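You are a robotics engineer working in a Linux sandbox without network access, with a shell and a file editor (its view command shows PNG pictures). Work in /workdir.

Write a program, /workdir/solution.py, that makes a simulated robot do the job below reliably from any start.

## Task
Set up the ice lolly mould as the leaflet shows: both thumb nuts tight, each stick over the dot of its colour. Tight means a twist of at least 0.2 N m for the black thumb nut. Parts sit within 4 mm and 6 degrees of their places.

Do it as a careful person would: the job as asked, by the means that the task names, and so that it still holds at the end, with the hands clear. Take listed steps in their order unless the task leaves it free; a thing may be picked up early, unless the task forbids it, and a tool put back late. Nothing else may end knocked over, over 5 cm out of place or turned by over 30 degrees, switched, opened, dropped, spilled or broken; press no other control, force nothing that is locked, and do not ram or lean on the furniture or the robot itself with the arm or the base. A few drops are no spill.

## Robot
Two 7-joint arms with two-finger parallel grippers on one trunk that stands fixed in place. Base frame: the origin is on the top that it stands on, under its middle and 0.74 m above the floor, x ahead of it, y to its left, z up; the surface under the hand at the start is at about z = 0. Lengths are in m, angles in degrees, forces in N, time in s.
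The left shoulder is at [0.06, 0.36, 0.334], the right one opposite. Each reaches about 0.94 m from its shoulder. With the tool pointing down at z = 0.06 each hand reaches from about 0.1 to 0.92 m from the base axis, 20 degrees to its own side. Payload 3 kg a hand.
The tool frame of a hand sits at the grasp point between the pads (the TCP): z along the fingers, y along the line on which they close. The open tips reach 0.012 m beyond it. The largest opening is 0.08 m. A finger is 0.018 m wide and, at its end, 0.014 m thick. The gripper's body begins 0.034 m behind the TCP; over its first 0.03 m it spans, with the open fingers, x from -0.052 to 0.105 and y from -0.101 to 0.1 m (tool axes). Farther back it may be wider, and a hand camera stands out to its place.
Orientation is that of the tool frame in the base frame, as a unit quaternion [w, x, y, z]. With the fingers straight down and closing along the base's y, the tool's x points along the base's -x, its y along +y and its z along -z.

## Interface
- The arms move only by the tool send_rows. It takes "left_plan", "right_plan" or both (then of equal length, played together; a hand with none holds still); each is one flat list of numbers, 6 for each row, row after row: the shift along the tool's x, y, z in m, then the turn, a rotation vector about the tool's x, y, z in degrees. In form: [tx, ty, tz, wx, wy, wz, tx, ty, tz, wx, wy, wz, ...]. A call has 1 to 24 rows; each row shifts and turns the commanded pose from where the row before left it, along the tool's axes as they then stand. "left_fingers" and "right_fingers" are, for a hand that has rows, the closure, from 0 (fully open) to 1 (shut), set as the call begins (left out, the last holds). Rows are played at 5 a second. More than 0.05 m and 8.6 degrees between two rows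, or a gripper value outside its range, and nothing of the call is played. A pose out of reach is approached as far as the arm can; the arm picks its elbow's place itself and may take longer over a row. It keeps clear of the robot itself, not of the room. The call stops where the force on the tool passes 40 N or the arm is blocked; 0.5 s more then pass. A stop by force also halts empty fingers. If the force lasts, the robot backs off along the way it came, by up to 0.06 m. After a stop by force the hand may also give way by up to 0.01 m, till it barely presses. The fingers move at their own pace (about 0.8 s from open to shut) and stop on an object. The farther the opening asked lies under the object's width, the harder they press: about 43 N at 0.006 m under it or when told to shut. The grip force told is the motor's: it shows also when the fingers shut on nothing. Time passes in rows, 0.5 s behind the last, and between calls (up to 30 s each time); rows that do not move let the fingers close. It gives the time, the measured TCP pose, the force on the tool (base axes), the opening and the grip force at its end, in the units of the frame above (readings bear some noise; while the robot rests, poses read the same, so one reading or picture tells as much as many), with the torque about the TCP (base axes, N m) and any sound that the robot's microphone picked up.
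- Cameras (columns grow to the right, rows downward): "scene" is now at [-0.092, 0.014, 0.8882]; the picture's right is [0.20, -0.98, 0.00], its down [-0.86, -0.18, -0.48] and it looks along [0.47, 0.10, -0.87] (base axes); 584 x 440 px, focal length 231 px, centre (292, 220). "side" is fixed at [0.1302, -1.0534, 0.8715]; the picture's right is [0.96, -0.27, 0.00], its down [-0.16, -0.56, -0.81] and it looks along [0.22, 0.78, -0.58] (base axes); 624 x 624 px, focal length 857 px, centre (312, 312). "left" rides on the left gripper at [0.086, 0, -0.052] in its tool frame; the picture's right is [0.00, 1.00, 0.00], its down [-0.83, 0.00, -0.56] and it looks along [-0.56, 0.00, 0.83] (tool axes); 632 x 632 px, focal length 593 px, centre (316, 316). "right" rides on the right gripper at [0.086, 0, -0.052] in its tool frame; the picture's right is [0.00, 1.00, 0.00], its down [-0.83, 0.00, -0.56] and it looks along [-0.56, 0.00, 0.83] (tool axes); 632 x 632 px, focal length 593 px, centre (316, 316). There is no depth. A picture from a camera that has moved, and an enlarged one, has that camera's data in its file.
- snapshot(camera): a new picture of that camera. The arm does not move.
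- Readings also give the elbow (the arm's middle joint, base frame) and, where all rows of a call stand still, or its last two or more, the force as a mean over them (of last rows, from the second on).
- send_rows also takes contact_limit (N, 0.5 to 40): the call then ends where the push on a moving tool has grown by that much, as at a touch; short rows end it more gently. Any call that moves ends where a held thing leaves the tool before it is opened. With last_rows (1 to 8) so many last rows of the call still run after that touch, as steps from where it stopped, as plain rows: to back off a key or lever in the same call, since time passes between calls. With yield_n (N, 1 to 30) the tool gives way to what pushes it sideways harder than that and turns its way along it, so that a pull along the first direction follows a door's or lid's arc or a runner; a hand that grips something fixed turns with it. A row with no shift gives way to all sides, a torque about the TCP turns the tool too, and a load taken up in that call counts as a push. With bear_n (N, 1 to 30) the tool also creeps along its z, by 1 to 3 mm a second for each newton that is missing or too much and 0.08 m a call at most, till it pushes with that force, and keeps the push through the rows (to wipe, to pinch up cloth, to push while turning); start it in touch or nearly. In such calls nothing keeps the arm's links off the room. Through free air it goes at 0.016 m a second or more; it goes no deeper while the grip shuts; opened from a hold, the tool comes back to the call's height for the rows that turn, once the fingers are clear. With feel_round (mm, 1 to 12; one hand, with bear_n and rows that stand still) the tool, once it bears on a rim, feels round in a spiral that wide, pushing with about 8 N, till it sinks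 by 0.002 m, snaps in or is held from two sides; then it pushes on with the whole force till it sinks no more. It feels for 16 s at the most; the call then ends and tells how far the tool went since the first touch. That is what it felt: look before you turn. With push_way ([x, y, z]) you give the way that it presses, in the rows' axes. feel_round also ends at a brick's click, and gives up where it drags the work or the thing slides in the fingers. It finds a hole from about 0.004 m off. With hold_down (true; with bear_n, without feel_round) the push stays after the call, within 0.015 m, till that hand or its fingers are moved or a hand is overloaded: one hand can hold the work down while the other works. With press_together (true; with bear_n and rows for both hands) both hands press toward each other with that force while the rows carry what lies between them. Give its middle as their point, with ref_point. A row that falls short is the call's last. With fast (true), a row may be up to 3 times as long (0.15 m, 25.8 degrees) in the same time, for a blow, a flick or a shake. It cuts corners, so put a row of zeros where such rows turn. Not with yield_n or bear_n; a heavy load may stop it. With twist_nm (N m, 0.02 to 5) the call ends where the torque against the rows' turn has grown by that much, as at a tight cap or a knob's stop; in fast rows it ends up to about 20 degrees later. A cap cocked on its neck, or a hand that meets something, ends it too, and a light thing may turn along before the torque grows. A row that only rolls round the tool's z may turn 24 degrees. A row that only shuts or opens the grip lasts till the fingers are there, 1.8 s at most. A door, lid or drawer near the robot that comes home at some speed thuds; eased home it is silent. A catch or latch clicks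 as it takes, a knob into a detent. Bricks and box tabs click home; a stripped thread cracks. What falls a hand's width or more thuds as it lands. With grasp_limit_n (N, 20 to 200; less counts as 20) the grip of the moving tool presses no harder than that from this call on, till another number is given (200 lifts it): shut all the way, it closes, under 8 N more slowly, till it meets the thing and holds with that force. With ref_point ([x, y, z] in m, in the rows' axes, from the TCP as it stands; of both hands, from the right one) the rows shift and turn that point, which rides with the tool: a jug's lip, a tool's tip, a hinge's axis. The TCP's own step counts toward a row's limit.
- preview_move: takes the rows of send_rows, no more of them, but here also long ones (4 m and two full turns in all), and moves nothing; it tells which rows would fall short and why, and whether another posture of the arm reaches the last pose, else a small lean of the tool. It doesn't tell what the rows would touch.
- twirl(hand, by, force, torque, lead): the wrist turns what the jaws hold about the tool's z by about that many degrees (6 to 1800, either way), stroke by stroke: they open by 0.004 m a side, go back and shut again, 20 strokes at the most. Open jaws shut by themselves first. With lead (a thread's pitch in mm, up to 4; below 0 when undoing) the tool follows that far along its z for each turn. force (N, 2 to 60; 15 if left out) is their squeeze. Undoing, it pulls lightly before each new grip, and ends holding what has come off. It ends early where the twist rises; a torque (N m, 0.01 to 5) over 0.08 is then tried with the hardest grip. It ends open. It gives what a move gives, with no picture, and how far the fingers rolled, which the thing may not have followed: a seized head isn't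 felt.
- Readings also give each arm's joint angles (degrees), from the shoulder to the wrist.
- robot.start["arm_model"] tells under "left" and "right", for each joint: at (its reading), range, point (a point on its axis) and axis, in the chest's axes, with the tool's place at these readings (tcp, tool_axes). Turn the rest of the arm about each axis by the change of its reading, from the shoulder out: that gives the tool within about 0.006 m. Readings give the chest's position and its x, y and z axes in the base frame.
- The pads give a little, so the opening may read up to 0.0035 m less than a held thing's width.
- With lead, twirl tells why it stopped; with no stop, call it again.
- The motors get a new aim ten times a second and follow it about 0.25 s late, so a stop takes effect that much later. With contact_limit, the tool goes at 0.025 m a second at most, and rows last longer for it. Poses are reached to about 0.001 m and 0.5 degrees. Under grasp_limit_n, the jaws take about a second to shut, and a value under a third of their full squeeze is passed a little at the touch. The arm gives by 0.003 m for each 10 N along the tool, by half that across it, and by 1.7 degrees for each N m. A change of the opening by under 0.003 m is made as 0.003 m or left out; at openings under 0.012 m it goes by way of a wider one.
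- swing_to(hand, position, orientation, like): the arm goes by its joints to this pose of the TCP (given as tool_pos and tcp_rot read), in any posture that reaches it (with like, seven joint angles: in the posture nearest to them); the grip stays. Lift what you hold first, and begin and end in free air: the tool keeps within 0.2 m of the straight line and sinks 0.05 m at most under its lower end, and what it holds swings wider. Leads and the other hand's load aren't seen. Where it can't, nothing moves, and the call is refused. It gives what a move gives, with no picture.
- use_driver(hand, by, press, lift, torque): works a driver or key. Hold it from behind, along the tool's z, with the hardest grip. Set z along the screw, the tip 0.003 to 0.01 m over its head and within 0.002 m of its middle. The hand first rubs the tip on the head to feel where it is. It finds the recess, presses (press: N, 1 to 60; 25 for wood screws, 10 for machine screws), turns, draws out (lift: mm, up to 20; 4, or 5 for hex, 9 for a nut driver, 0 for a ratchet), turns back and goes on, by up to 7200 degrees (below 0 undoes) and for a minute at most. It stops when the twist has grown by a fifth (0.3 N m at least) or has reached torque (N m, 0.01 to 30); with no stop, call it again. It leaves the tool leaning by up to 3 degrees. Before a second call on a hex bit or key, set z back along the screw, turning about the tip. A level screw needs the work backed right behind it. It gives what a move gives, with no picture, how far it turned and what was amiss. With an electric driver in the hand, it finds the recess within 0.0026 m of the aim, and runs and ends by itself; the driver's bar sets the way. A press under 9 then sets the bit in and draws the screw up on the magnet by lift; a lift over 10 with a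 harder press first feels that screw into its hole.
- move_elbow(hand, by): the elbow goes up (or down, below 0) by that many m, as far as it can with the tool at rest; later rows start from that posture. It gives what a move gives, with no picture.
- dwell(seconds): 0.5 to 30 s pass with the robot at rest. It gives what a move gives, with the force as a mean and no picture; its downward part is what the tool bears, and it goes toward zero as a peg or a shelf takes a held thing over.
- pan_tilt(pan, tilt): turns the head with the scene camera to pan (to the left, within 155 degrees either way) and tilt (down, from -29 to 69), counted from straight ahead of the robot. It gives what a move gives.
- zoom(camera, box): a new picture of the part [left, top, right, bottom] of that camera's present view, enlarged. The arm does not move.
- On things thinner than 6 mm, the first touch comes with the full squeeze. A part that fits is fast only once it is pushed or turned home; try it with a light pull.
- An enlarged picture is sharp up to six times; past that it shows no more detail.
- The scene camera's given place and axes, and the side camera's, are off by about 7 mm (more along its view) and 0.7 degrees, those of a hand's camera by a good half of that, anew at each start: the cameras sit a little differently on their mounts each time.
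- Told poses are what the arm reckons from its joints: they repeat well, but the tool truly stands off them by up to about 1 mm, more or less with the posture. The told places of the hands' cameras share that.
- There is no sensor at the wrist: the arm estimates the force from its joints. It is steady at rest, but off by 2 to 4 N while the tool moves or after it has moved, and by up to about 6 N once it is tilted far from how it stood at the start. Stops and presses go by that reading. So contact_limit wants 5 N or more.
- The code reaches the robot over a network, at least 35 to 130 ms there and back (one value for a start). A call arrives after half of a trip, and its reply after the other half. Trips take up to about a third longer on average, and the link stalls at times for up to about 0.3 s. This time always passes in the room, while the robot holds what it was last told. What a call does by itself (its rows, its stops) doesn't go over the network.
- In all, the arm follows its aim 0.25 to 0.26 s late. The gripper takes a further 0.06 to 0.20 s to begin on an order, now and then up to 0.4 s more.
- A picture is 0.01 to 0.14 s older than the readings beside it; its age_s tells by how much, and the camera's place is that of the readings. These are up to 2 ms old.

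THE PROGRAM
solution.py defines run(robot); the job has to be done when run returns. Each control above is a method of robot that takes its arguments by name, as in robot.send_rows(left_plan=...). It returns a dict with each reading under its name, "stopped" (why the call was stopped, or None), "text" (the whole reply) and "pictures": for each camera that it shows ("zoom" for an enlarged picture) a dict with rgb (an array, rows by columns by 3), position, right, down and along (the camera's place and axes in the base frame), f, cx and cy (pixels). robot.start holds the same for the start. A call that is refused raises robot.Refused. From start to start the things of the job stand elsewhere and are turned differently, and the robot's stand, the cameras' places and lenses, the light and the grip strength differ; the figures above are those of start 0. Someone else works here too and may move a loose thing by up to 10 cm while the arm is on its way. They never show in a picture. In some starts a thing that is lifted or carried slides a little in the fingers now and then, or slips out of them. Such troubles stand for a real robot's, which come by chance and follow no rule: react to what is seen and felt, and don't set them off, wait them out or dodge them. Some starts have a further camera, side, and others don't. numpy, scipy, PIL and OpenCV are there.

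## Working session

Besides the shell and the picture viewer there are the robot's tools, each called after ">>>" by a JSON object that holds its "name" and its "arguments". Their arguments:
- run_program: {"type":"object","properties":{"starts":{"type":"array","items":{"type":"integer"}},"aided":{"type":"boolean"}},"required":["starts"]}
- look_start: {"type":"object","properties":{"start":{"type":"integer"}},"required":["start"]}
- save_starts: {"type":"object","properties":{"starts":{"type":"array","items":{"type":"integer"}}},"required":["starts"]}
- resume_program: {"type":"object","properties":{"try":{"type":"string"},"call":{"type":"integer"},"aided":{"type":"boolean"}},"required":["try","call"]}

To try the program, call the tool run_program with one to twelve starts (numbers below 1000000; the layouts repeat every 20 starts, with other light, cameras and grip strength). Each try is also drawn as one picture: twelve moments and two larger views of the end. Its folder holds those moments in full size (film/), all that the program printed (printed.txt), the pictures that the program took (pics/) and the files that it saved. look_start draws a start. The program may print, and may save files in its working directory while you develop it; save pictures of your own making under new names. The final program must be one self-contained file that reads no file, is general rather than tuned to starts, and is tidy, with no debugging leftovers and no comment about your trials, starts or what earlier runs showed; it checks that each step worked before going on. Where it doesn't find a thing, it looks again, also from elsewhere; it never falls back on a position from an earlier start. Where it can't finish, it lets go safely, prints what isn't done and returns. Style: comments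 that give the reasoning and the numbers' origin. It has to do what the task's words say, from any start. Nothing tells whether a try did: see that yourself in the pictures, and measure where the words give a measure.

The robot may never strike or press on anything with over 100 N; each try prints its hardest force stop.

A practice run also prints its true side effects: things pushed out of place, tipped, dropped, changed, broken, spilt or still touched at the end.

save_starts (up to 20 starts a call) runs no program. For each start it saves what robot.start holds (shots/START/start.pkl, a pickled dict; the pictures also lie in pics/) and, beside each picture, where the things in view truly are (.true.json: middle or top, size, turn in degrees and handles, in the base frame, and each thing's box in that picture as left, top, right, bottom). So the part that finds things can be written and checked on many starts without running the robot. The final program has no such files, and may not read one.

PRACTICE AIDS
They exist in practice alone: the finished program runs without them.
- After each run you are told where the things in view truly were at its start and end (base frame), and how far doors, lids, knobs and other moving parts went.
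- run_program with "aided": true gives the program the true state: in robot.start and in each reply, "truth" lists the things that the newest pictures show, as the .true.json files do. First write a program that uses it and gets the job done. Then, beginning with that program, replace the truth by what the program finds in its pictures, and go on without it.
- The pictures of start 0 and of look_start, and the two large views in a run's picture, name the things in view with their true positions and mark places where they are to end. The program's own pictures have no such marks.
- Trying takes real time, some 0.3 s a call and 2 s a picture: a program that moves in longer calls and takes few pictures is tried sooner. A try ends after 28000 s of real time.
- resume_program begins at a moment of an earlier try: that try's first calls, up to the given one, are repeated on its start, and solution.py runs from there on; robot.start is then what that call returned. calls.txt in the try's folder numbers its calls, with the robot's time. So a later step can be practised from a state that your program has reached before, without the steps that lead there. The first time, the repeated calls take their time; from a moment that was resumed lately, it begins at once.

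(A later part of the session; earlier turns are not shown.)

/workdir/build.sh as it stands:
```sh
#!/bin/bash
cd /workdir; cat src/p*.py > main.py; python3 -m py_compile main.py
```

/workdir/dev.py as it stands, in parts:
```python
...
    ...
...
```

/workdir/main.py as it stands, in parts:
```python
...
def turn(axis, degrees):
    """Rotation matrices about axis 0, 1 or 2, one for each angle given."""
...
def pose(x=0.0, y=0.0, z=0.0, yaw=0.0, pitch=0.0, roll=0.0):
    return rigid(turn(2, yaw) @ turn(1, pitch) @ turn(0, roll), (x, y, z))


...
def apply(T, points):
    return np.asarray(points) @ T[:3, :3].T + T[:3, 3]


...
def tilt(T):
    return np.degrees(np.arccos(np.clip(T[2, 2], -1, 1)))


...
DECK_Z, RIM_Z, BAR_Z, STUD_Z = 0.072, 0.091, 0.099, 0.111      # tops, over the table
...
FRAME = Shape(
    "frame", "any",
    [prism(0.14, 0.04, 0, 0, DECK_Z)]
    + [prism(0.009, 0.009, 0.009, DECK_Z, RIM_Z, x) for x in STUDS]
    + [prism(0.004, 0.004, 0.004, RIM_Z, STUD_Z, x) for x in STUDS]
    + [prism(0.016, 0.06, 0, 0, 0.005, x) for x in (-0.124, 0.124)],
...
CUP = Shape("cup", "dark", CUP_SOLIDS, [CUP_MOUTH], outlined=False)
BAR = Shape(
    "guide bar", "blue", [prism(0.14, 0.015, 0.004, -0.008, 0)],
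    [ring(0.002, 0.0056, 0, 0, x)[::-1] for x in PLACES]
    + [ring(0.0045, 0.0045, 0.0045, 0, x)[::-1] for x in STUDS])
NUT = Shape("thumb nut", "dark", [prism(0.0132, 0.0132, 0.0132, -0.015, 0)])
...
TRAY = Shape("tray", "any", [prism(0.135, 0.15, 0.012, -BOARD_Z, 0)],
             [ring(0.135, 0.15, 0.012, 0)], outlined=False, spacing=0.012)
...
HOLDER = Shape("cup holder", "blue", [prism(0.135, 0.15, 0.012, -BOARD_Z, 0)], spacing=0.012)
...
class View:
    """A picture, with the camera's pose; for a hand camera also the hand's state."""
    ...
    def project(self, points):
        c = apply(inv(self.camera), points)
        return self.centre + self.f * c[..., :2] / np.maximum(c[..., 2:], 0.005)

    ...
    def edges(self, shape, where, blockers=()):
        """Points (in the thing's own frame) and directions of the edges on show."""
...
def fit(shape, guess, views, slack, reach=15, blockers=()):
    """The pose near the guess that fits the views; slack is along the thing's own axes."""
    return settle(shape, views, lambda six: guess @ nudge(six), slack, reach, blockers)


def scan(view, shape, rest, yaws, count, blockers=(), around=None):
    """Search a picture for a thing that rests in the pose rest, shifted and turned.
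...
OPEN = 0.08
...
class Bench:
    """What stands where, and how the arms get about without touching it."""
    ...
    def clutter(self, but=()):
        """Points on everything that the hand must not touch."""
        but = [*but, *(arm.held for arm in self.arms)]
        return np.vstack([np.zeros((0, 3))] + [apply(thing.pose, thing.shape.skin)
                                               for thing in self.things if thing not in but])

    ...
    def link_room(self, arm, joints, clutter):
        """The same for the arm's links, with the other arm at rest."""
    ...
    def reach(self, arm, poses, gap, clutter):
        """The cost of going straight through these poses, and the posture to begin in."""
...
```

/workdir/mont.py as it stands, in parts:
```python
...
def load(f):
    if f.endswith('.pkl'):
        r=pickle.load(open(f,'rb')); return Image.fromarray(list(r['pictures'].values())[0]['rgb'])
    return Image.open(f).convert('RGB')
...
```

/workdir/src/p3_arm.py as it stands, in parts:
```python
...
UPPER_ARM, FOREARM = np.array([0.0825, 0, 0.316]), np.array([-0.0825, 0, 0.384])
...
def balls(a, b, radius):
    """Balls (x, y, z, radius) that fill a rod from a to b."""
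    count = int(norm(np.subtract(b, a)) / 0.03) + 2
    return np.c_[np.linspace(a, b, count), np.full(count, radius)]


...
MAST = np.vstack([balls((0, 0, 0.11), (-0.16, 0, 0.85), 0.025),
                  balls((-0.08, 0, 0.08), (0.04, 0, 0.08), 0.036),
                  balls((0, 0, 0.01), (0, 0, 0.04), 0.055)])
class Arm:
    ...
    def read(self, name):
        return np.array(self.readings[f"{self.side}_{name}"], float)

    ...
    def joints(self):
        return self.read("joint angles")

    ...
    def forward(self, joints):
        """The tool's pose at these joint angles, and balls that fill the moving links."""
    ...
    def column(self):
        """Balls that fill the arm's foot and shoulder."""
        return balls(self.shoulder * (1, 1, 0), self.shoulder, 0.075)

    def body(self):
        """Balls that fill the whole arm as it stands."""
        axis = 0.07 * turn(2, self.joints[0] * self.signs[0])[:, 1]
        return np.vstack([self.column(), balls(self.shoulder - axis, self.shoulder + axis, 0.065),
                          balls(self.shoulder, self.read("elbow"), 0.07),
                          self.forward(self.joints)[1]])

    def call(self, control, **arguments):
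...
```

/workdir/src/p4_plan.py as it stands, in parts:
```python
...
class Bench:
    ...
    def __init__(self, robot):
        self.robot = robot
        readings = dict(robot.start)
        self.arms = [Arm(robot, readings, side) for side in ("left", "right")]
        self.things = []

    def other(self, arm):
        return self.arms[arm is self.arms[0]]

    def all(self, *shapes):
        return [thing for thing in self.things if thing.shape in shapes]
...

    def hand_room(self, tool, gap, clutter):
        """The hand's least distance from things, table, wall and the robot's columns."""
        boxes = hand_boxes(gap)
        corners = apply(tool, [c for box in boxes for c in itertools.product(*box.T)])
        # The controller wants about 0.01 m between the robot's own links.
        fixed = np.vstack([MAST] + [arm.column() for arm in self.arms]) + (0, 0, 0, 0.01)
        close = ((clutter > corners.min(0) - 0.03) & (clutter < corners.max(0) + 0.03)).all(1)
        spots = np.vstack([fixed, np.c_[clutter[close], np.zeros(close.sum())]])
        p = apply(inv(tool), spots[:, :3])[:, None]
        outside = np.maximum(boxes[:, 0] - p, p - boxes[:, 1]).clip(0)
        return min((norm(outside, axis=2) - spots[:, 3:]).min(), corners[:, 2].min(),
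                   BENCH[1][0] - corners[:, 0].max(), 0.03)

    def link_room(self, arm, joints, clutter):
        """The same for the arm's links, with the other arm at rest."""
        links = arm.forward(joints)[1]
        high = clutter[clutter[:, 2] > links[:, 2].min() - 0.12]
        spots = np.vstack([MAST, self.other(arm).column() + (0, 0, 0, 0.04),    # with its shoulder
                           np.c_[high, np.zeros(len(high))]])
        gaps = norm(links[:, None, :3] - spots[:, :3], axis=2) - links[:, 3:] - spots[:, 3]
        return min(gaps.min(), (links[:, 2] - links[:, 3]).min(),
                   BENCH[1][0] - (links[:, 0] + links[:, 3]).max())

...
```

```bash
        return best

    def travel(self, arm, joints):
        """Swing to a posture, by way of a higher one if the direct way is not clear."""
        idle = self.other(arm)
        if np.abs(idle.joints - idle.rest)[[0, 1, 3]].max() > 15 and joints is not arm.rest:
            self.travel(idle, idle.rest)
        clutter = self.clutter()
        start = arm.joints

        def room(a, b):
            least, ends = 1.0, [arm.forward(q)[0][:3, 3] for q in (a, b)]
            for t in np.linspace(0, 1, 14)[1:-1]:
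                q = a + t * (b - a)
                tool = arm.forward(q)[0]
                # swing_to's own bounds, 0.2 m off the line and 0.05 m down, with a margin
                if (norm(tool[:3, 3] - (1 - t) * ends[0] - t * ends[1]) > 0.16
                        or tool[2, 3] < min(ends[0][2], ends[1][2]) - 0.04):
                    least = min(least, 0.004)
                least = min(least, self.hand_room(tool, arm.gap, clutter),
                            self.link_room(arm, q, clutter))
                if arm.held:
                    p = apply(arm.grasp @ inv(tool), clutter)
                    box = arm.held.shape.corners
                    least = min(least, norm(np.maximum(box.min(0) - p, p - box.max(0)).clip(0),
                                            axis=1).min())
            return least

        # Leaning the shoulder back lifts the hand; bending the elbow draws it in.
        middle = (start + joints) / 2
        vias = [middle + (0, -lift, 0, bend, 0, lift - bend, 0) for lift, bend in
                ((0, 0), (15, 0), (20, 20), (30, 0), (15, -15), (40, 25), (30, -20))]
        vias += [via * (1, 1, 0, 1, 0, 1, 1) for via in vias]
        routes = []
        for route in [[joints]] + [[via.clip(arm.low + 8, arm.high - 8), joints] for via in vias]:
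            routes.append((min(map(room, [start] + route, route)), route))
            if routes[-1][0] > 0.025:
                break
        least, route = max(routes, key=lambda entry: entry[0])
        if least < 0.003:
            raise Trouble(f"the {arm.side} arm has no clear way")
        for q in route:
            arm.swing(q)

    def go(self, arm, tool):
        """Swing the tool to a pose in free air; False if it is out of reach."""
        joints = self.reach(arm, [tool], arm.gap, self.clutter())[1]
        if joints is not None:
            self.travel(arm, joints)
        return joints is not None

    def draw_back(self, arm):
        """Straight up and away from the wall, which a swing's arc could meet."""
        x, y, z = arm.aim[:3, 3]
        arm.line(pose(min(0, 0.48 - x), 0, max(0, 0.36 - z)) @ arm.aim, speed=0.2)


def facing(point, yaw, pitch, distance):
    """The tool pose whose camera looks at a point from that far."""
    R = (pose(yaw=yaw) @ DOWN @ pose(pitch=pitch))[:3, :3]
    return rigid(R, point - R @ apply(MOUNT, (0, 0, distance)))


E
./build.sh
cat > dev.py <<'E'
"""dev harness: logging proxy round the robot"""
import pickle,time,numpy as np,builtins
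class Proxy:
    def __init__(s,robot):
        s._r=robot; s.start=robot.start; s.Refused=robot.Refused; s._n=0; s._L=open('log.txt','w'); s._last=dict(robot.start); s._t=time.time()
        s._last.pop('pictures',None); s.truth=robot.start.get('truth'); s.tag=''
        pickle.dump(s._last,open('start.pkl','wb'))
    def log(s,*a): print(*a,file=s._L,flush=True)
    def __getattr__(s,name):
        f=getattr(s._r,name)
        def g(**kw):
            try: r=f(**kw)
            except s.Refused as e:
                s.log('   REFUSED',name,e); raise
            s._n+=1
            if r.get('truth'): s.truth=r['truth']
            if name in('snapshot','zoom'):
                pickle.dump(dict(pictures=r['pictures'],truth=r.get('truth'),read=s._last,hand=kw['camera']),open(f'snap{s._n:04d}_{s.tag}.pkl','wb'))
                s.log(f'  #{s._n} {name} {kw}')
            elif name=='preview_move':
                if 'short' in r['text']: s.log(f'  #{s._n} preview',r['text'])
            else:
                s._last={k:v for k,v in r.items() if k not in('pictures','truth')}
                h=kw.get('hand') or ('left' if 'left_plan' in kw else 'right')
                ex=[l for l in r['text'].split('\n') if not l.startswith(('left_','right_','left joints','right joints','chest','head','time','stops so'))]
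                k={a.split('_',1)[-1] if 'fing' in a else a:(round(b,3) if isinstance(b,float) else b) for a,b in kw.items() if not isinstance(b,list) and a!='hand'}
                s.log(f"  #{s._n} {r['time']} ({time.time()-s._t:.0f}) {name} {h[0]} {k or ''} p{r[h+'_tool_pos']} F{r[h+'_force']} g{r[h+'_finger_gap']}/{r[h+'_finger_force']} q{[round(a) for a in r[h+'_joint angles']]}",*(['!!']+ex if ex else []))
            return r
        return g
E
cat > solution.py <<'E'
import sys
sys.path.insert(0,'/workdir')
from main import *
import dev
def run(robot):
    robot=dev.Proxy(robot); b=Bench(robot); T=robot.start['truth']
    for a in b.arms: b.draw_back(a)
    for a in b.arms: b.travel(a,a.rest)
    robot.tag='scene'; robot.snapshot(camera='scene')
    F=[t for t in T if t['name'].endswith('frame')][0]; c=np.array(F['centre']); c[2]=0.072
    for a in b.arms:
        robot.tag='survey'
        for y in (0.62,0.37,0.12):
            if b.go(a,facing((0.35,y*a.out,0),0,LEAN,0.62)): a.look()
            else: print('no survey')
        robot.tag='frame'
        for yaw in (0,90,180,270):
            opts=[]
            for dy in (0,-25,25):
              for pitch in (0,15,-15):
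                t=facing(c,F['yaw']+yaw+dy,pitch,0.29); cost,q=b.reach(a,[t],OPEN,b.clutter())
                opts.append((cost+abs(dy)/50+abs(pitch)/15,len(opts),q))
            q=min(opts)[2]
            if q is None: print('no',a.side,yaw); continue
            b.travel(a,q); a.look()
E
```

```text
(no output)
```

>>> {"name": "run_program", "arguments": {"starts": [17,18,4], "aided": true}}

```text
start 17: the program ran to its end; ended at 64 s after 49 calls; force stops 0; side effects: none; picture: runs/007_start17/film.png
truly, at the start (base frame, m): lolly mould frame middle [0.31, 0.219, 0.056], turned 0.0 degrees; lolly mould cup middle [0.171, 0.469, 0.021], turned -179.0 degrees; lolly stick middle [0.287, -0.036, 0.055], turned -67.0 degrees; lolly mould cup middle [0.267, 0.718, 0.041], turned 66.0 degrees; lolly stick middle [0.337, 0.05, 0.055], turned -67.0 degrees; lolly mould cup middle [0.3, 0.485, 0.045], turned -90.0 degrees; lolly stick middle [0.31, -0.091, 0.055], turned -67.0 degrees; lolly mould cup middle [0.42, 0.645, 0.045], turned -90.0 degrees; lolly stick middle [0.36, -0.005, 0.055], turned -67.0 degrees; lolly mould cup middle [0.42, 0.565, 0.045], turned -90.0 degrees; lolly stick middle [0.384, -0.061, 0.055], turned -67.0 degrees; lolly mould cup middle [0.42, 0.485, 0.045], turned -90.0 degrees; lolly stick middle [0.263, 0.019, 0.055], turned -67.0 degrees; stick guide bar middle [0.316, -0.157, 0.034], turned 23.0 degrees; black thumb nut middle [0.172, -0.033, 0.028], turned -67.0 degrees; black thumb nut middle [0.202, -0.107, 0.028], turned -67.0 degrees
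truly, at the end (base frame, m): lolly mould frame middle [0.31, 0.219, 0.056], turned 0.0 degrees; lolly mould cup middle [0.171, 0.469, 0.021], turned -179.0 degrees; lolly stick middle [0.287, -0.036, 0.055], turned -67.0 degrees; lolly mould cup middle [0.267, 0.718, 0.041], turned 66.0 degrees; lolly stick middle [0.337, 0.05, 0.055], turned -67.0 degrees; lolly mould cup middle [0.3, 0.485, 0.045], turned -90.0 degrees; lolly stick middle [0.31, -0.091, 0.055], turned -67.0 degrees; lolly mould cup middle [0.42, 0.645, 0.045], turned -90.0 degrees; lolly stick middle [0.36, -0.005, 0.055], turned -67.0 degrees; lolly mould cup middle [0.42, 0.565, 0.045], turned -90.0 degrees; lolly stick middle [0.384, -0.061, 0.055], turned -67.0 degrees; lolly mould cup middle [0.42, 0.485, 0.045], turned -90.0 degrees; lolly stick middle [0.263, 0.019, 0.055], turned -67.0 degrees; stick guide bar middle [0.316, -0.157, 0.034], turned 23.0 degrees; black thumb nut middle [0.172, -0.033, 0.028], turned -67.0 degrees; black thumb nut middle [0.202, -0.107, 0.028], turned -67.0 degrees

start 18: the program crashed; ended at 27 s after 20 calls; force stops 0; side effects: none; picture: runs/007_start18/film.png
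truly, at the start (base frame, m): lolly mould frame middle [0.16, -0.134, 0.056], turned 3.0 degrees; lolly mould cup middle [0.411, -0.007, 0.041], turned -44.0 degrees; lolly stick middle [0.355, -0.364, 0.055], turned -89.0 degrees; lolly mould cup middle [0.204, 0.024, 0.041], turned 3.0 degrees; lolly stick middle [0.434, -0.302, 0.055], turned -89.0 degrees; lolly mould cup middle [0.113, 0.238, 0.041], turned 6.0 degrees; lolly stick middle [0.356, -0.424, 0.055], turned -89.0 degrees; lolly mould cup middle [0.426, 0.407, 0.041], turned -178.0 degrees; lolly stick middle [0.435, -0.362, 0.055], turned -89.0 degrees; lolly mould cup middle [0.328, -0.029, 0.041], turned -77.0 degrees; lolly stick middle [0.436, -0.422, 0.055], turned -89.0 degrees; lolly mould cup middle [0.43, -0.146, 0.041], turned 112.0 degrees; lolly stick middle [0.354, -0.304, 0.055], turned -89.0 degrees; stick guide bar middle [0.337, -0.487, 0.034], turned 1.0 degrees; black thumb nut middle [0.249, -0.319, 0.028], turned -89.0 degrees; black thumb nut middle [0.25, -0.399, 0.028], turned -89.0 degrees
truly, at the end (base frame, m): lolly mould frame middle [0.16, -0.134, 0.056], turned 3.0 degrees; lolly mould cup middle [0.411, -0.007, 0.041], turned -44.0 degrees; lolly stick middle [0.355, -0.364, 0.055], turned -89.0 degrees; lolly mould cup middle [0.204, 0.024, 0.041], turned 3.0 degrees; lolly stick middle [0.434, -0.302, 0.055], turned -89.0 degrees; lolly mould cup middle [0.113, 0.238, 0.041], turned 6.0 degrees; lolly stick middle [0.356, -0.424, 0.055], turned -89.0 degrees; lolly mould cup middle [0.426, 0.407, 0.041], turned -178.0 degrees; lolly stick middle [0.435, -0.362, 0.055], turned -89.0 degrees; lolly mould cup middle [0.328, -0.029, 0.041], turned -77.0 degrees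; lolly stick middle [0.436, -0.422, 0.055], turned -89.0 degrees; lolly mould cup middle [0.43, -0.146, 0.041], turned 112.0 degrees; lolly stick middle [0.354, -0.304, 0.055], turned -89.0 degrees; stick guide bar middle [0.337, -0.487, 0.034], turned 1.0 degrees; black thumb nut middle [0.249, -0.319, 0.028], turned -89.0 degrees; black thumb nut middle [0.25, -0.399, 0.028], turned -89.0 degrees
Traceback (most recent call last):
  File "solution.py", line 25, in run
    b.travel(a,q); a.look()
    ~~~~~~~~^^^^^
  File "/workdir/main.py", line 786, in travel
    arm.swing(q)
    ~~~~~~~~~^^^
  File "/workdir/main.py", line 653, in swing
    reply = self.call("swing_to", hand=self.side, position=goal[:3, 3].tolist(),
  File "/workdir/main.py", line 602, in call
    raise Trouble(f"{control} was refused: {refusal}") from None
main.Trouble: swing_to was refused: it found no way there; nothing moved

start 4: the program ran to its end; ended at 65 s after 50 calls; force stops 0; side effects: none; picture: runs/007_start4/film.png
truly, at the start (base frame, m): lolly mould frame middle [0.254, -0.137, 0.056], turned -7.0 degrees; lolly mould cup middle [0.435, 0.319, 0.041], turned -103.0 degrees; lolly stick middle [0.348, -0.403, 0.055], turned -111.0 degrees; lolly mould cup middle [0.175, 0.055, 0.041], turned -91.0 degrees; lolly stick middle [0.444, -0.375, 0.055], turned -111.0 degrees; lolly mould cup middle [0.103, -0.014, 0.041], turned -86.0 degrees; lolly stick middle [0.327, -0.46, 0.055], turned -111.0 degrees; lolly mould cup middle [0.333, 0.35, 0.041], turned -166.0 degrees; lolly stick middle [0.423, -0.432, 0.055], turned -111.0 degrees; lolly mould cup middle [0.405, 0.13, 0.045], turned -90.0 degrees; lolly stick middle [0.401, -0.488, 0.055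], turned -111.0 degrees; lolly mould cup middle [0.459, -0.13, 0.041], turned -97.0 degrees; lolly stick middle [0.369, -0.347, 0.055], turned -111.0 degrees; stick guide bar middle [0.286, -0.511, 0.034], turned -21.0 degrees; black thumb nut middle [0.266, -0.322, 0.028], turned -111.0 degrees; black thumb nut middle [0.238, -0.397, 0.028], turned -111.0 degrees
truly, at the end (base frame, m): lolly mould frame middle [0.254, -0.137, 0.056], turned -7.0 degrees; lolly mould cup middle [0.435, 0.319, 0.041], turned -103.0 degrees; lolly stick middle [0.348, -0.403, 0.055], turned -111.0 degrees; lolly mould cup middle [0.175, 0.055, 0.041], turned -91.0 degrees; lolly stick middle [0.444, -0.375, 0.055], turned -111.0 degrees; lolly mould cup middle [0.103, -0.014, 0.041], turned -86.0 degrees; lolly stick middle [0.327, -0.46, 0.055], turned -111.0 degrees; lolly mould cup middle [0.333, 0.35, 0.041], turned -166.0 degrees; lolly stick middle [0.423, -0.432, 0.055], turned -111.0 degrees; lolly mould cup middle [0.405, 0.13, 0.045], turned -90.0 degrees; lolly stick middle [0.401, -0.488, 0.055], turned -111.0 degrees; lolly mould cup middle [0.459, -0.13, 0.041], turned -97.0 degrees; lolly stick middle [0.369, -0.347, 0.055], turned -111.0 degrees; stick guide bar middle [0.286, -0.511, 0.034], turned -21.0 degrees; black thumb nut middle [0.266, -0.322, 0.028], turned -111.0 degrees; black thumb nut middle [0.238, -0.397, 0.028], turned -111.0 degrees
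```

```bash
cd /workdir
ls -la --time-style=full-iso runs/007_start*/log.txt runs/007_start*/start.pkl; tail -8 runs/007_start18/log.txt; grep swing runs/007_start4/log.txt; python3 - <<'E'
from main import *
import pickle
class R: start=pickle.load(open('shots/18/start.pkl','rb'))
b=Bench(R); a=b.arms[0]
np.set_printoptions(precision=3,suppress=True)
for dy in (0,-25,25):
  for pitch in (0,15,-15):
    t=facing(np.array([0.16,-0.134,0.072]),3+dy,pitch,0.29); c,q=b.reach(a,[t],OPEN,b.clutter()); print(dy,pitch,c,q,q is not None and b.link_room(a,q,b.clutter()))
E
```

```text
-rw-r--r-- 1 agent agent 4380 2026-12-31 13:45:01.635012218 +0000 runs/007_start17/log.txt
-rw-r--r-- 1 agent agent 5550 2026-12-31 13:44:07.384501211 +0000 runs/007_start17/start.pkl
-rw-r--r-- 1 agent agent 1821 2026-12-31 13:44:29.829274403 +0000 runs/007_start18/log.txt
-rw-r--r-- 1 agent agent 5554 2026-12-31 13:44:07.428483989 +0000 runs/007_start18/start.pkl
-rw-r--r-- 1 agent agent 4523 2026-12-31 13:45:03.629956259 +0000 runs/007_start4/log.txt
-rw-r--r-- 1 agent agent 5555 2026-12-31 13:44:07.424761739 +0000 runs/007_start4/start.pkl
  #13 18.2 (14) swing_to l  p[0.3912, 0.1198, 0.5281] F[2.7, 1.0, 2.4] g0.0801/0.1 q[20, -6, 6, 96, 17, 120, 31]
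  #14 19.0 (15) send_rows l  p[0.3912, 0.1198, 0.5281] F[2.8, 0.9, 2.5] g0.0801/0.2 q[20, -6, 6, 96, 17, 120, 31]
  #15 snapshot {'camera': 'left'}
  #16 22.1 (18) swing_to l  p[0.0831, -0.1378, 0.2594] F[2.2, 0.1, -0.9] g0.0801/0.1 q[88, -3, 0, 134, 0, 50, 90]
  #17 22.9 (18) send_rows l  p[0.0834, -0.1378, 0.2596] F[2.1, 0.2, -0.8] g0.0801/0.1 q[88, -3, 0, 134, 0, 50, 90]
  #18 snapshot {'camera': 'left'}
  #19 27.3 (22) swing_to l  p[0.1057, -0.0491, 0.4689] F[0.2, -1.6, -0.9] g0.0801/0.1 q[84, -27, -1, 125, 1, 81, -49]
   REFUSED swing_to it found no way there; nothing moved
  #3 4.5 (3) swing_to l  p[0.4933, 0.4157, 0.5078] F[-0.9, 1.2, -0.3] g0.08/0.1 q[-10, -22, 3, 115, -1, 86, 23]
  #4 6.8 (5) swing_to l  p[0.2841, 0.75, 0.4321] F[-0.3, 1.4, -0.2] g0.08/0.0 q[-59, -20, -1, 125, 0, 75, 0]
  #5 8.8 (6) swing_to r  p[0.2837, -0.75, 0.4324] F[-0.6, -0.6, -0.4] g0.08/0.1 q[-60, -20, 0, 125, 0, 75, 0]
  #7 10.8 (8) swing_to l  p[0.3922, 0.6198, 0.5283] F[-0.1, 0.6, 0.4] g0.08/0.0 q[-30, -4, 1, 94, -18, 120, -34]
  #10 14.0 (11) swing_to l  p[0.3922, 0.3704, 0.5285] F[-0.3, -1.0, -0.7] g0.08/0.1 q[-4, -16, 2, 105, 0, 125, -2]
  #13 16.6 (13) swing_to l  p[0.3919, 0.12, 0.5287] F[-2.4, 1.5, 0.8] g0.08/0.0 q[20, -6, 6, 96, 17, 121, 31]
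  #16 21.0 (17) swing_to l  p[0.1776, -0.1276, 0.2598] F[-0.8, 1.0, 0.7] g0.08/0.1 q[73, -2, 4, 133, 0, 50, 70]
  #19 29.0 (23) swing_to l  p[0.2448, -0.2137, 0.2602] F[0.6, 0.7, 0.6] g0.08/0.1 q[33, 18, 42, 112, -14, 56, -195]
  #22 32.6 (27) swing_to l  p[0.3305, -0.1467, 0.2595] F[0.4, 0.9, -0.6] g0.08/0.0 q[59, 9, 3, 118, 0, 53, -125]
  #25 36.5 (30) swing_to l  p[0.2632, -0.0606, 0.2596] F[-0.2, 1.4, 0.5] g0.08/0.1 q[58, -8, 6, 140, 1, 48, -34]
  #28 40.1 (33) swing_to l  p[0.5284, 0.3424, 0.3448] F[-0.7, 1.1, -0.6] g0.08/0.0 q[0, -14, 2, 132, 0, 62, -17]
  #29 42.6 (35) swing_to l  p[0.284, 0.7497, 0.4328] F[0.5, 0.0, -0.5] g0.08/0.0 q[-60, -20, 0, 125, 0, 75, 0]
  #30 44.5 (36) swing_to r  p[0.3921, -0.6197, 0.5283] F[0.1, -1.4, -0.5] g0.08/0.1 q[-28, -4, -1, 94, -18, 120, -34]
  #33 47.2 (39) swing_to r  p[0.3917, -0.3692, 0.5284] F[0.4, -1.2, 0.1] g0.08/0.0 q[-3, -16, 2, 105, -1, 125, -2]
  #36 49.9 (41) swing_to r  p[0.3922, -0.1194, 0.5286] F[-0.5, -1.4, -0.2] g0.08/0.0 q[20, -6, 6, 96, 18, 121, 31]
  #39 53.6 (45) swing_to r  p[0.2284, -0.1339, 0.2729] F[-0.1, -1.1, 0.1] g0.08/0.0 q[33, -41, 13, 163, 21, 69, 40]
  #42 57.0 (48) swing_to r  p[0.251, -0.1621, 0.273] F[1.2, -1.0, -0.5] g0.08/0.0 q[54, -39, -3, 162, -10, 70, -27]
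  #45 61.3 (52) swing_to r  p[0.3303, -0.1467, 0.2601] F[-0.1, -0.3, -0.5] g0.08/0.1 q[40, -31, -2, 161, -2, 50, -133]
  #48 64.5 (55) swing_to r  p[0.263, -0.0609, 0.2596] F[0.0, -1.0, 0.3] g0.08/0.1 q[83, -31, -28, 157, -18, 52, -194]
0 0 0.1560479800826393 [100.52   -3.182 -13.161 133.721  -0.954  49.382  91.   ] 0.03305377100419181
0 15 0.0665008168348914 [ 91.557  -2.469 -14.335 130.55   17.24   55.673  70.   ] 0.11120440545767168
0 -15 inf None False
-25 0 0.5596678384906111 [ 83.449  -8.407   2.965 139.796   0.578  48.602  64.   ] 0.02506217654797825
-25 15 0.03841136176227271 [ 66.553  -1.102  10.427 127.749  14.011  62.793  47.5  ] 0.10415873436969086
-25 -15 inf None False
25 0 2.0958858310797157 [-12.483 -16.145  96.647 126.681  20.19   53.158 100.   ] 0.03210238521194677
25 15 0.03661418394026974 [ 73.538  -3.546   4.164 133.348  20.006  47.817  92.5  ] 0.10750777805564207
25 -15 inf None False
```

```bash
cd /workdir; python3 - <<'E'
import re
def sub(f,a,b,n=1):
    s=open(f).read(); assert s.count(a)>=1,(f,a); open(f,'w').write(s.replace(a,b))
sub('src/p3_arm.py','''    def body(self):
        """Balls that fill the whole arm as it stands."""
        axis = 0.07 * turn(2, self.joints[0] * self.signs[0])[:, 1]
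        return np.vstack([self.column(), balls(self.shoulder - axis, self.shoulder + axis, 0.065),
                          balls(self.shoulder, self.read("elbow"), 0.07),
                          self.forward(self.joints)[1]])
''','''    def body(self, joints):
        """Balls that fill the whole arm in a posture."""
        q = joints * self.signs
        R = turn(2, q[0]) @ turn(1, q[1])
        tool, links = self.forward(joints)
        return np.vstack([self.column(), links,
                          balls(self.shoulder - 0.07 * R[:, 1], self.shoulder + 0.07 * R[:, 1], 0.065),
                          balls(self.shoulder, self.shoulder + R @ turn(2, q[2]) @ UPPER_ARM, 0.07),
                          balls(*apply(tool, [(0, 0, -0.07), (0, 0, -0.1)]), 0.11)])
''')
f='src/p4_plan.py'
sub(f,'''        self.things = []
''','''        self.things = []
        # What of the robot stands still while one arm works.  The controller wants
        # about 0.01 m between its own links.
        self.still = {arm: np.vstack([MAST, self.other(arm).body(self.other(arm).rest)])
                      + (0, 0, 0, 0.01) for arm in self.arms}
''')
sub(f,'def hand_room(self, tool','def hand_room(self, arm, tool')
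sub(f,"table, wall and the robot's columns","table, wall and the rest of the robot")
sub(f,'''        # The controller wants about 0.01 m between the robot's own links.
        fixed = np.vstack([MAST] + [arm.column() for arm in self.arms]) + (0, 0, 0, 0.01)
''','')
sub(f,'np.vstack([fixed, np.c_[clutter[close], np.zeros(close.sum())]])','np.vstack([self.still[arm], arm.column() + (0, 0, 0, 0.01),\n                           np.c_[clutter[close], np.zeros(close.sum())]])')
sub(f,'''np.vstack([MAST, self.other(arm).column() + (0, 0, 0, 0.04),    # with its shoulder
                           np.c_[high, np.zeros(len(high))]])''','np.vstack([self.still[arm], np.c_[high, np.zeros(len(high))]])')
sub(f,'self.hand_room(tool','self.hand_room(arm, tool')
E
cat > off.py <<'E'
"""offline helpers"""
import pickle,glob,time,sys,re
from main import *
import main
np.set_printoptions(precision=3,suppress=True,linewidth=170)
def sub(f,a,b):
    s=open(f).read(); assert s.count(a)>=1,(f,a); open(f,'w').write(s.replace(a,b))
class FakeRobot:
    Refused=Exception
    def __init__(s,run): s.start=pickle.load(open(f'{run}/start.pkl','rb'))
def load(b,f):
    r=pickle.load(open(f,'rb')); h=r['hand']; b.arms[0].readings.update(r['read'])
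    v=View(list(r['pictures'].values())[0],{'left':b.arms[0],'right':b.arms[1]}.get(h)); v.truth=r.get('truth'); v.file=f; v.raw=list(r['pictures'].values())[0]['rgb']; return v
def views(b,run,tag): return [load(b,f) for f in sorted(glob.glob(f'{run}/snap*_{tag}.pkl'))]
def fmt(T): return '(%.1f %.1f %.1f y%.1f t%.1f)'%(*(T[:3,3]*1000),np.degrees(np.arctan2(T[1,0],T[0,0])),tilt(T))
def draw(v,items,scale=1,blockers=()):
    im=cv2.resize(v.raw,None,fx=scale,fy=scale,interpolation=cv2.INTER_CUBIC)
    for sh,T in items:
        p,w=v.edges(sh,T,blockers)
        for u in (v.project(apply(T,p))+0.5)*scale-0.5: cv2.circle(im,tuple(np.rint(u).astype(int).tolist()),0 if scale<2 else 1,(255,0,0),-1)
    return im[::-1,::-1].copy() if v.arm else im
def show(ims,cols=3,f='v/a.png'):
    h=max(i.shape[0] for i in ims); w=max(i.shape[1] for i in ims); M=np.zeros((h*((len(ims)+cols-1)//cols),w*cols,3),'u1')
    for k,i in enumerate(ims): M[k//cols*h:k//cols*h+i.shape[0],k%cols*w:k%cols*w+i.shape[1]]=i
    cv2.imwrite(f,M[...,::-1])
def terr(T,truth,name):
    d=[np.array(t['centre'][:2])-T[:2,3] for t in truth if t['name'].endswith(name)]
    return round(1000*min(map(norm,d)),1) if d else None
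E
./build.sh; cat > t1.py <<'E'
from off import *
for run in sorted(glob.glob('runs/007_*')):
    R=FakeRobot(run); b=Bench(R); V=views(b,run,'survey'); T=R.start['truth']; print(run)
    for sh,z,yaws,n,nm in ((FRAME,DECK_Z,range(0,180,2),1,'frame'),(TRAY,.02,range(0,180,2),1,''),(HOLDER,.02,range(0,180,2),1,''),(BAR,.038,range(0,180,2),1,'bar'),(CUP,.083,range(0,180,10),8,'cup'),(NUT,.035,[0],4,'nut')):
        t=time.time(); out=[]
        for k,v in enumerate(V):
            for g in scan(v,sh,pose(z=z),yaws,n):
                P,s=fit(sh,g,[v],(.01,.01,.005,0,0,8),5)
                if s>0.45: out.append(f'{k}:{s:.2f}/'+(str(terr(P,T,nm)) if nm else fmt(P)))
        print('  ',sh.name,round(time.time()-t,1),*out)
E
export OMP_NUM_THREADS=1; python3 t1.py
```

```text
runs/007_start17
   frame 3.7
   tray 3.5 0:0.99/(364.8 560.0 14.7 y90.2 t0.0) 1:0.75/(360.5 290.0 14.3 y90.4 t0.0) 2:1.00/(285.2 -78.2 15.3 y112.6 t0.0) 3:0.51/(170.1 -648.0 16.9 y0.4 t0.0) 4:0.98/(283.6 -82.3 29.0 y113.1 t0.0) 5:1.00/(281.3 -72.9 29.2 y112.9 t0.0)
   cup holder 3.0 0:0.98/(364.8 560.1 15.2 y90.2 t0.0) 1:0.98/(364.6 560.9 14.3 y90.2 t0.0)
   guide bar 3.3 2:0.94/6.6 4:0.79/1.9 5:1.00/1.1
   cup 1.9 0:0.88/8.5 0:0.96/6.5 0:1.00/4.9 0:0.84/5.4 0:0.88/5.5 0:0.46/83.6 0:0.46/88.2 1:0.95/6.7 1:1.00/6.2 1:1.00/6.9 1:1.00/6.3 1:0.45/114.7 1:0.46/256.2 1:0.61/251.0 2:0.61/450.3 2:0.62/406.4 2:0.61/429.6 2:0.48/486.5 2:0.48/474.8 2:0.65/394.7 3:0.73/1344.7 3:0.67/1331.8 3:0.62/1305.9 3:0.62/1345.9 3:0.70/1312.4 3:0.68/1309.9 3:0.45/1344.3 3:0.59/1285.9 4:0.64/1024.1 4:0.48/675.8 4:0.45/602.8 4:0.52/640.3 4:0.50/915.1 4:0.50/608.4 4:0.48/658.4 4:0.48/651.7 5:0.61/455.2 5:0.74/485.1 5:0.61/435.4 5:0.64/463.4 5:0.46/660.4 5:0.62/432.4
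   thumb nut 1.2 0:0.64/763.3 0:0.55/520.4 0:0.64/727.7 0:0.64/646.7 1:0.50/539.1 2:1.00/6.1 2:1.00/5.9 2:0.48/246.0 4:1.00/7.7 5:0.68/5.0 5:1.00/3.6 5:0.57/354.7 5:0.65/383.1
runs/007_start18
   frame 1.8
   tray 1.5 0:0.45/(401.0 547.5 24.7 y0.2 t0.0) 1:1.00/(356.4 246.8 23.0 y92.0 t0.0) 2:1.00/(356.1 246.4 23.8 y92.0 t0.0)
   cup holder 1.4 1:0.98/(356.5 246.9 23.3 y92.0 t0.0) 2:1.00/(356.1 246.4 24.1 y92.0 t0.0)
   guide bar 1.5
   cup 0.8 0:0.87/3.8 0:0.50/134.0 0:0.50/52.2 0:0.46/198.6 1:1.00/4.7 1:1.00/3.7 1:0.48/188.9 1:0.46/150.9 1:0.48/195.0 1:0.46/146.4 2:1.00/4.0 2:0.91/2.9 2:1.00/2.2 2:0.88/2.6 2:0.96/2.7 2:0.46/170.4 2:0.46/169.5 2:0.48/161.9
   thumb nut 0.6 0:0.65/716.7 0:0.62/732.8 1:0.55/740.0 1:0.55/760.5 2:0.81/761.9 2:0.55/580.6
runs/007_start4
   frame 3.5
   tray 3.4 0:0.52/(396.4 681.3 30.2 y-0.0 t0.0) 1:0.98/(339.4 132.9 15.0 y90.1 t0.0) 2:1.00/(338.9 133.1 15.3 y90.0 t0.0) 3:1.00/(319.1 -425.3 11.0 y69.3 t0.0) 4:1.00/(319.0 -425.3 10.2 y69.3 t0.0) 5:0.99/(350.5 129.0 22.0 y89.9 t0.0)
   cup holder 2.9 1:0.91/(339.4 132.9 15.1 y90.0 t0.0) 2:0.99/(339.0 133.2 15.7 y90.0 t0.0) 5:0.97/(347.8 131.9 11.0 y89.9 t0.0)
   guide bar 3.1 3:1.00/2.2 4:1.00/1.5
   cup 1.9 0:1.00/8.9 0:0.58/207.9 0:0.62/196.7 0:0.64/172.1 0:0.60/167.7 0:0.60/182.7 0:0.64/179.1 0:0.60/165.0 1:1.00/7.3 1:1.00/6.5 1:0.92/8.2 1:0.48/129.9 1:0.50/117.7 1:0.48/97.3 1:0.71/98.6 1:0.48/179.1 2:1.00/5.5 2:1.00/9.4 2:1.00/5.1 2:1.00/6.0 2:1.00/7.4 2:0.96/6.9 2:0.46/136.6 2:0.46/71.2 3:0.48/437.4 3:1.00/714.5 4:0.95/1.9 4:0.61/170.3 4:0.61/190.5 4:0.61/231.3 4:0.62/210.7 4:0.64/243.7 4:0.45/138.3 4:0.68/225.5 5:1.00/2.5 5:1.00/5.7 5:1.00/7.4 5:0.92/1.9 5:0.50/131.7 5:0.45/110.4 5:0.48/100.0 5:0.48/119.0
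   thumb nut 1.4 0:0.70/1224.1 0:1.00/1217.4 0:0.95/1218.5 0:0.65/661.4 1:0.77/661.8 1:0.50/687.6 1:0.59/665.1 2:0.80/708.1 2:0.64/480.3 3:1.00/2.8 3:0.83/2.4 3:0.62/187.0 4:1.00/2.6 4:1.00/3.1 4:0.55/110.4 5:1.00/4.3 5:0.95/5.6 5:0.55/194.5 5:0.55/178.7
```

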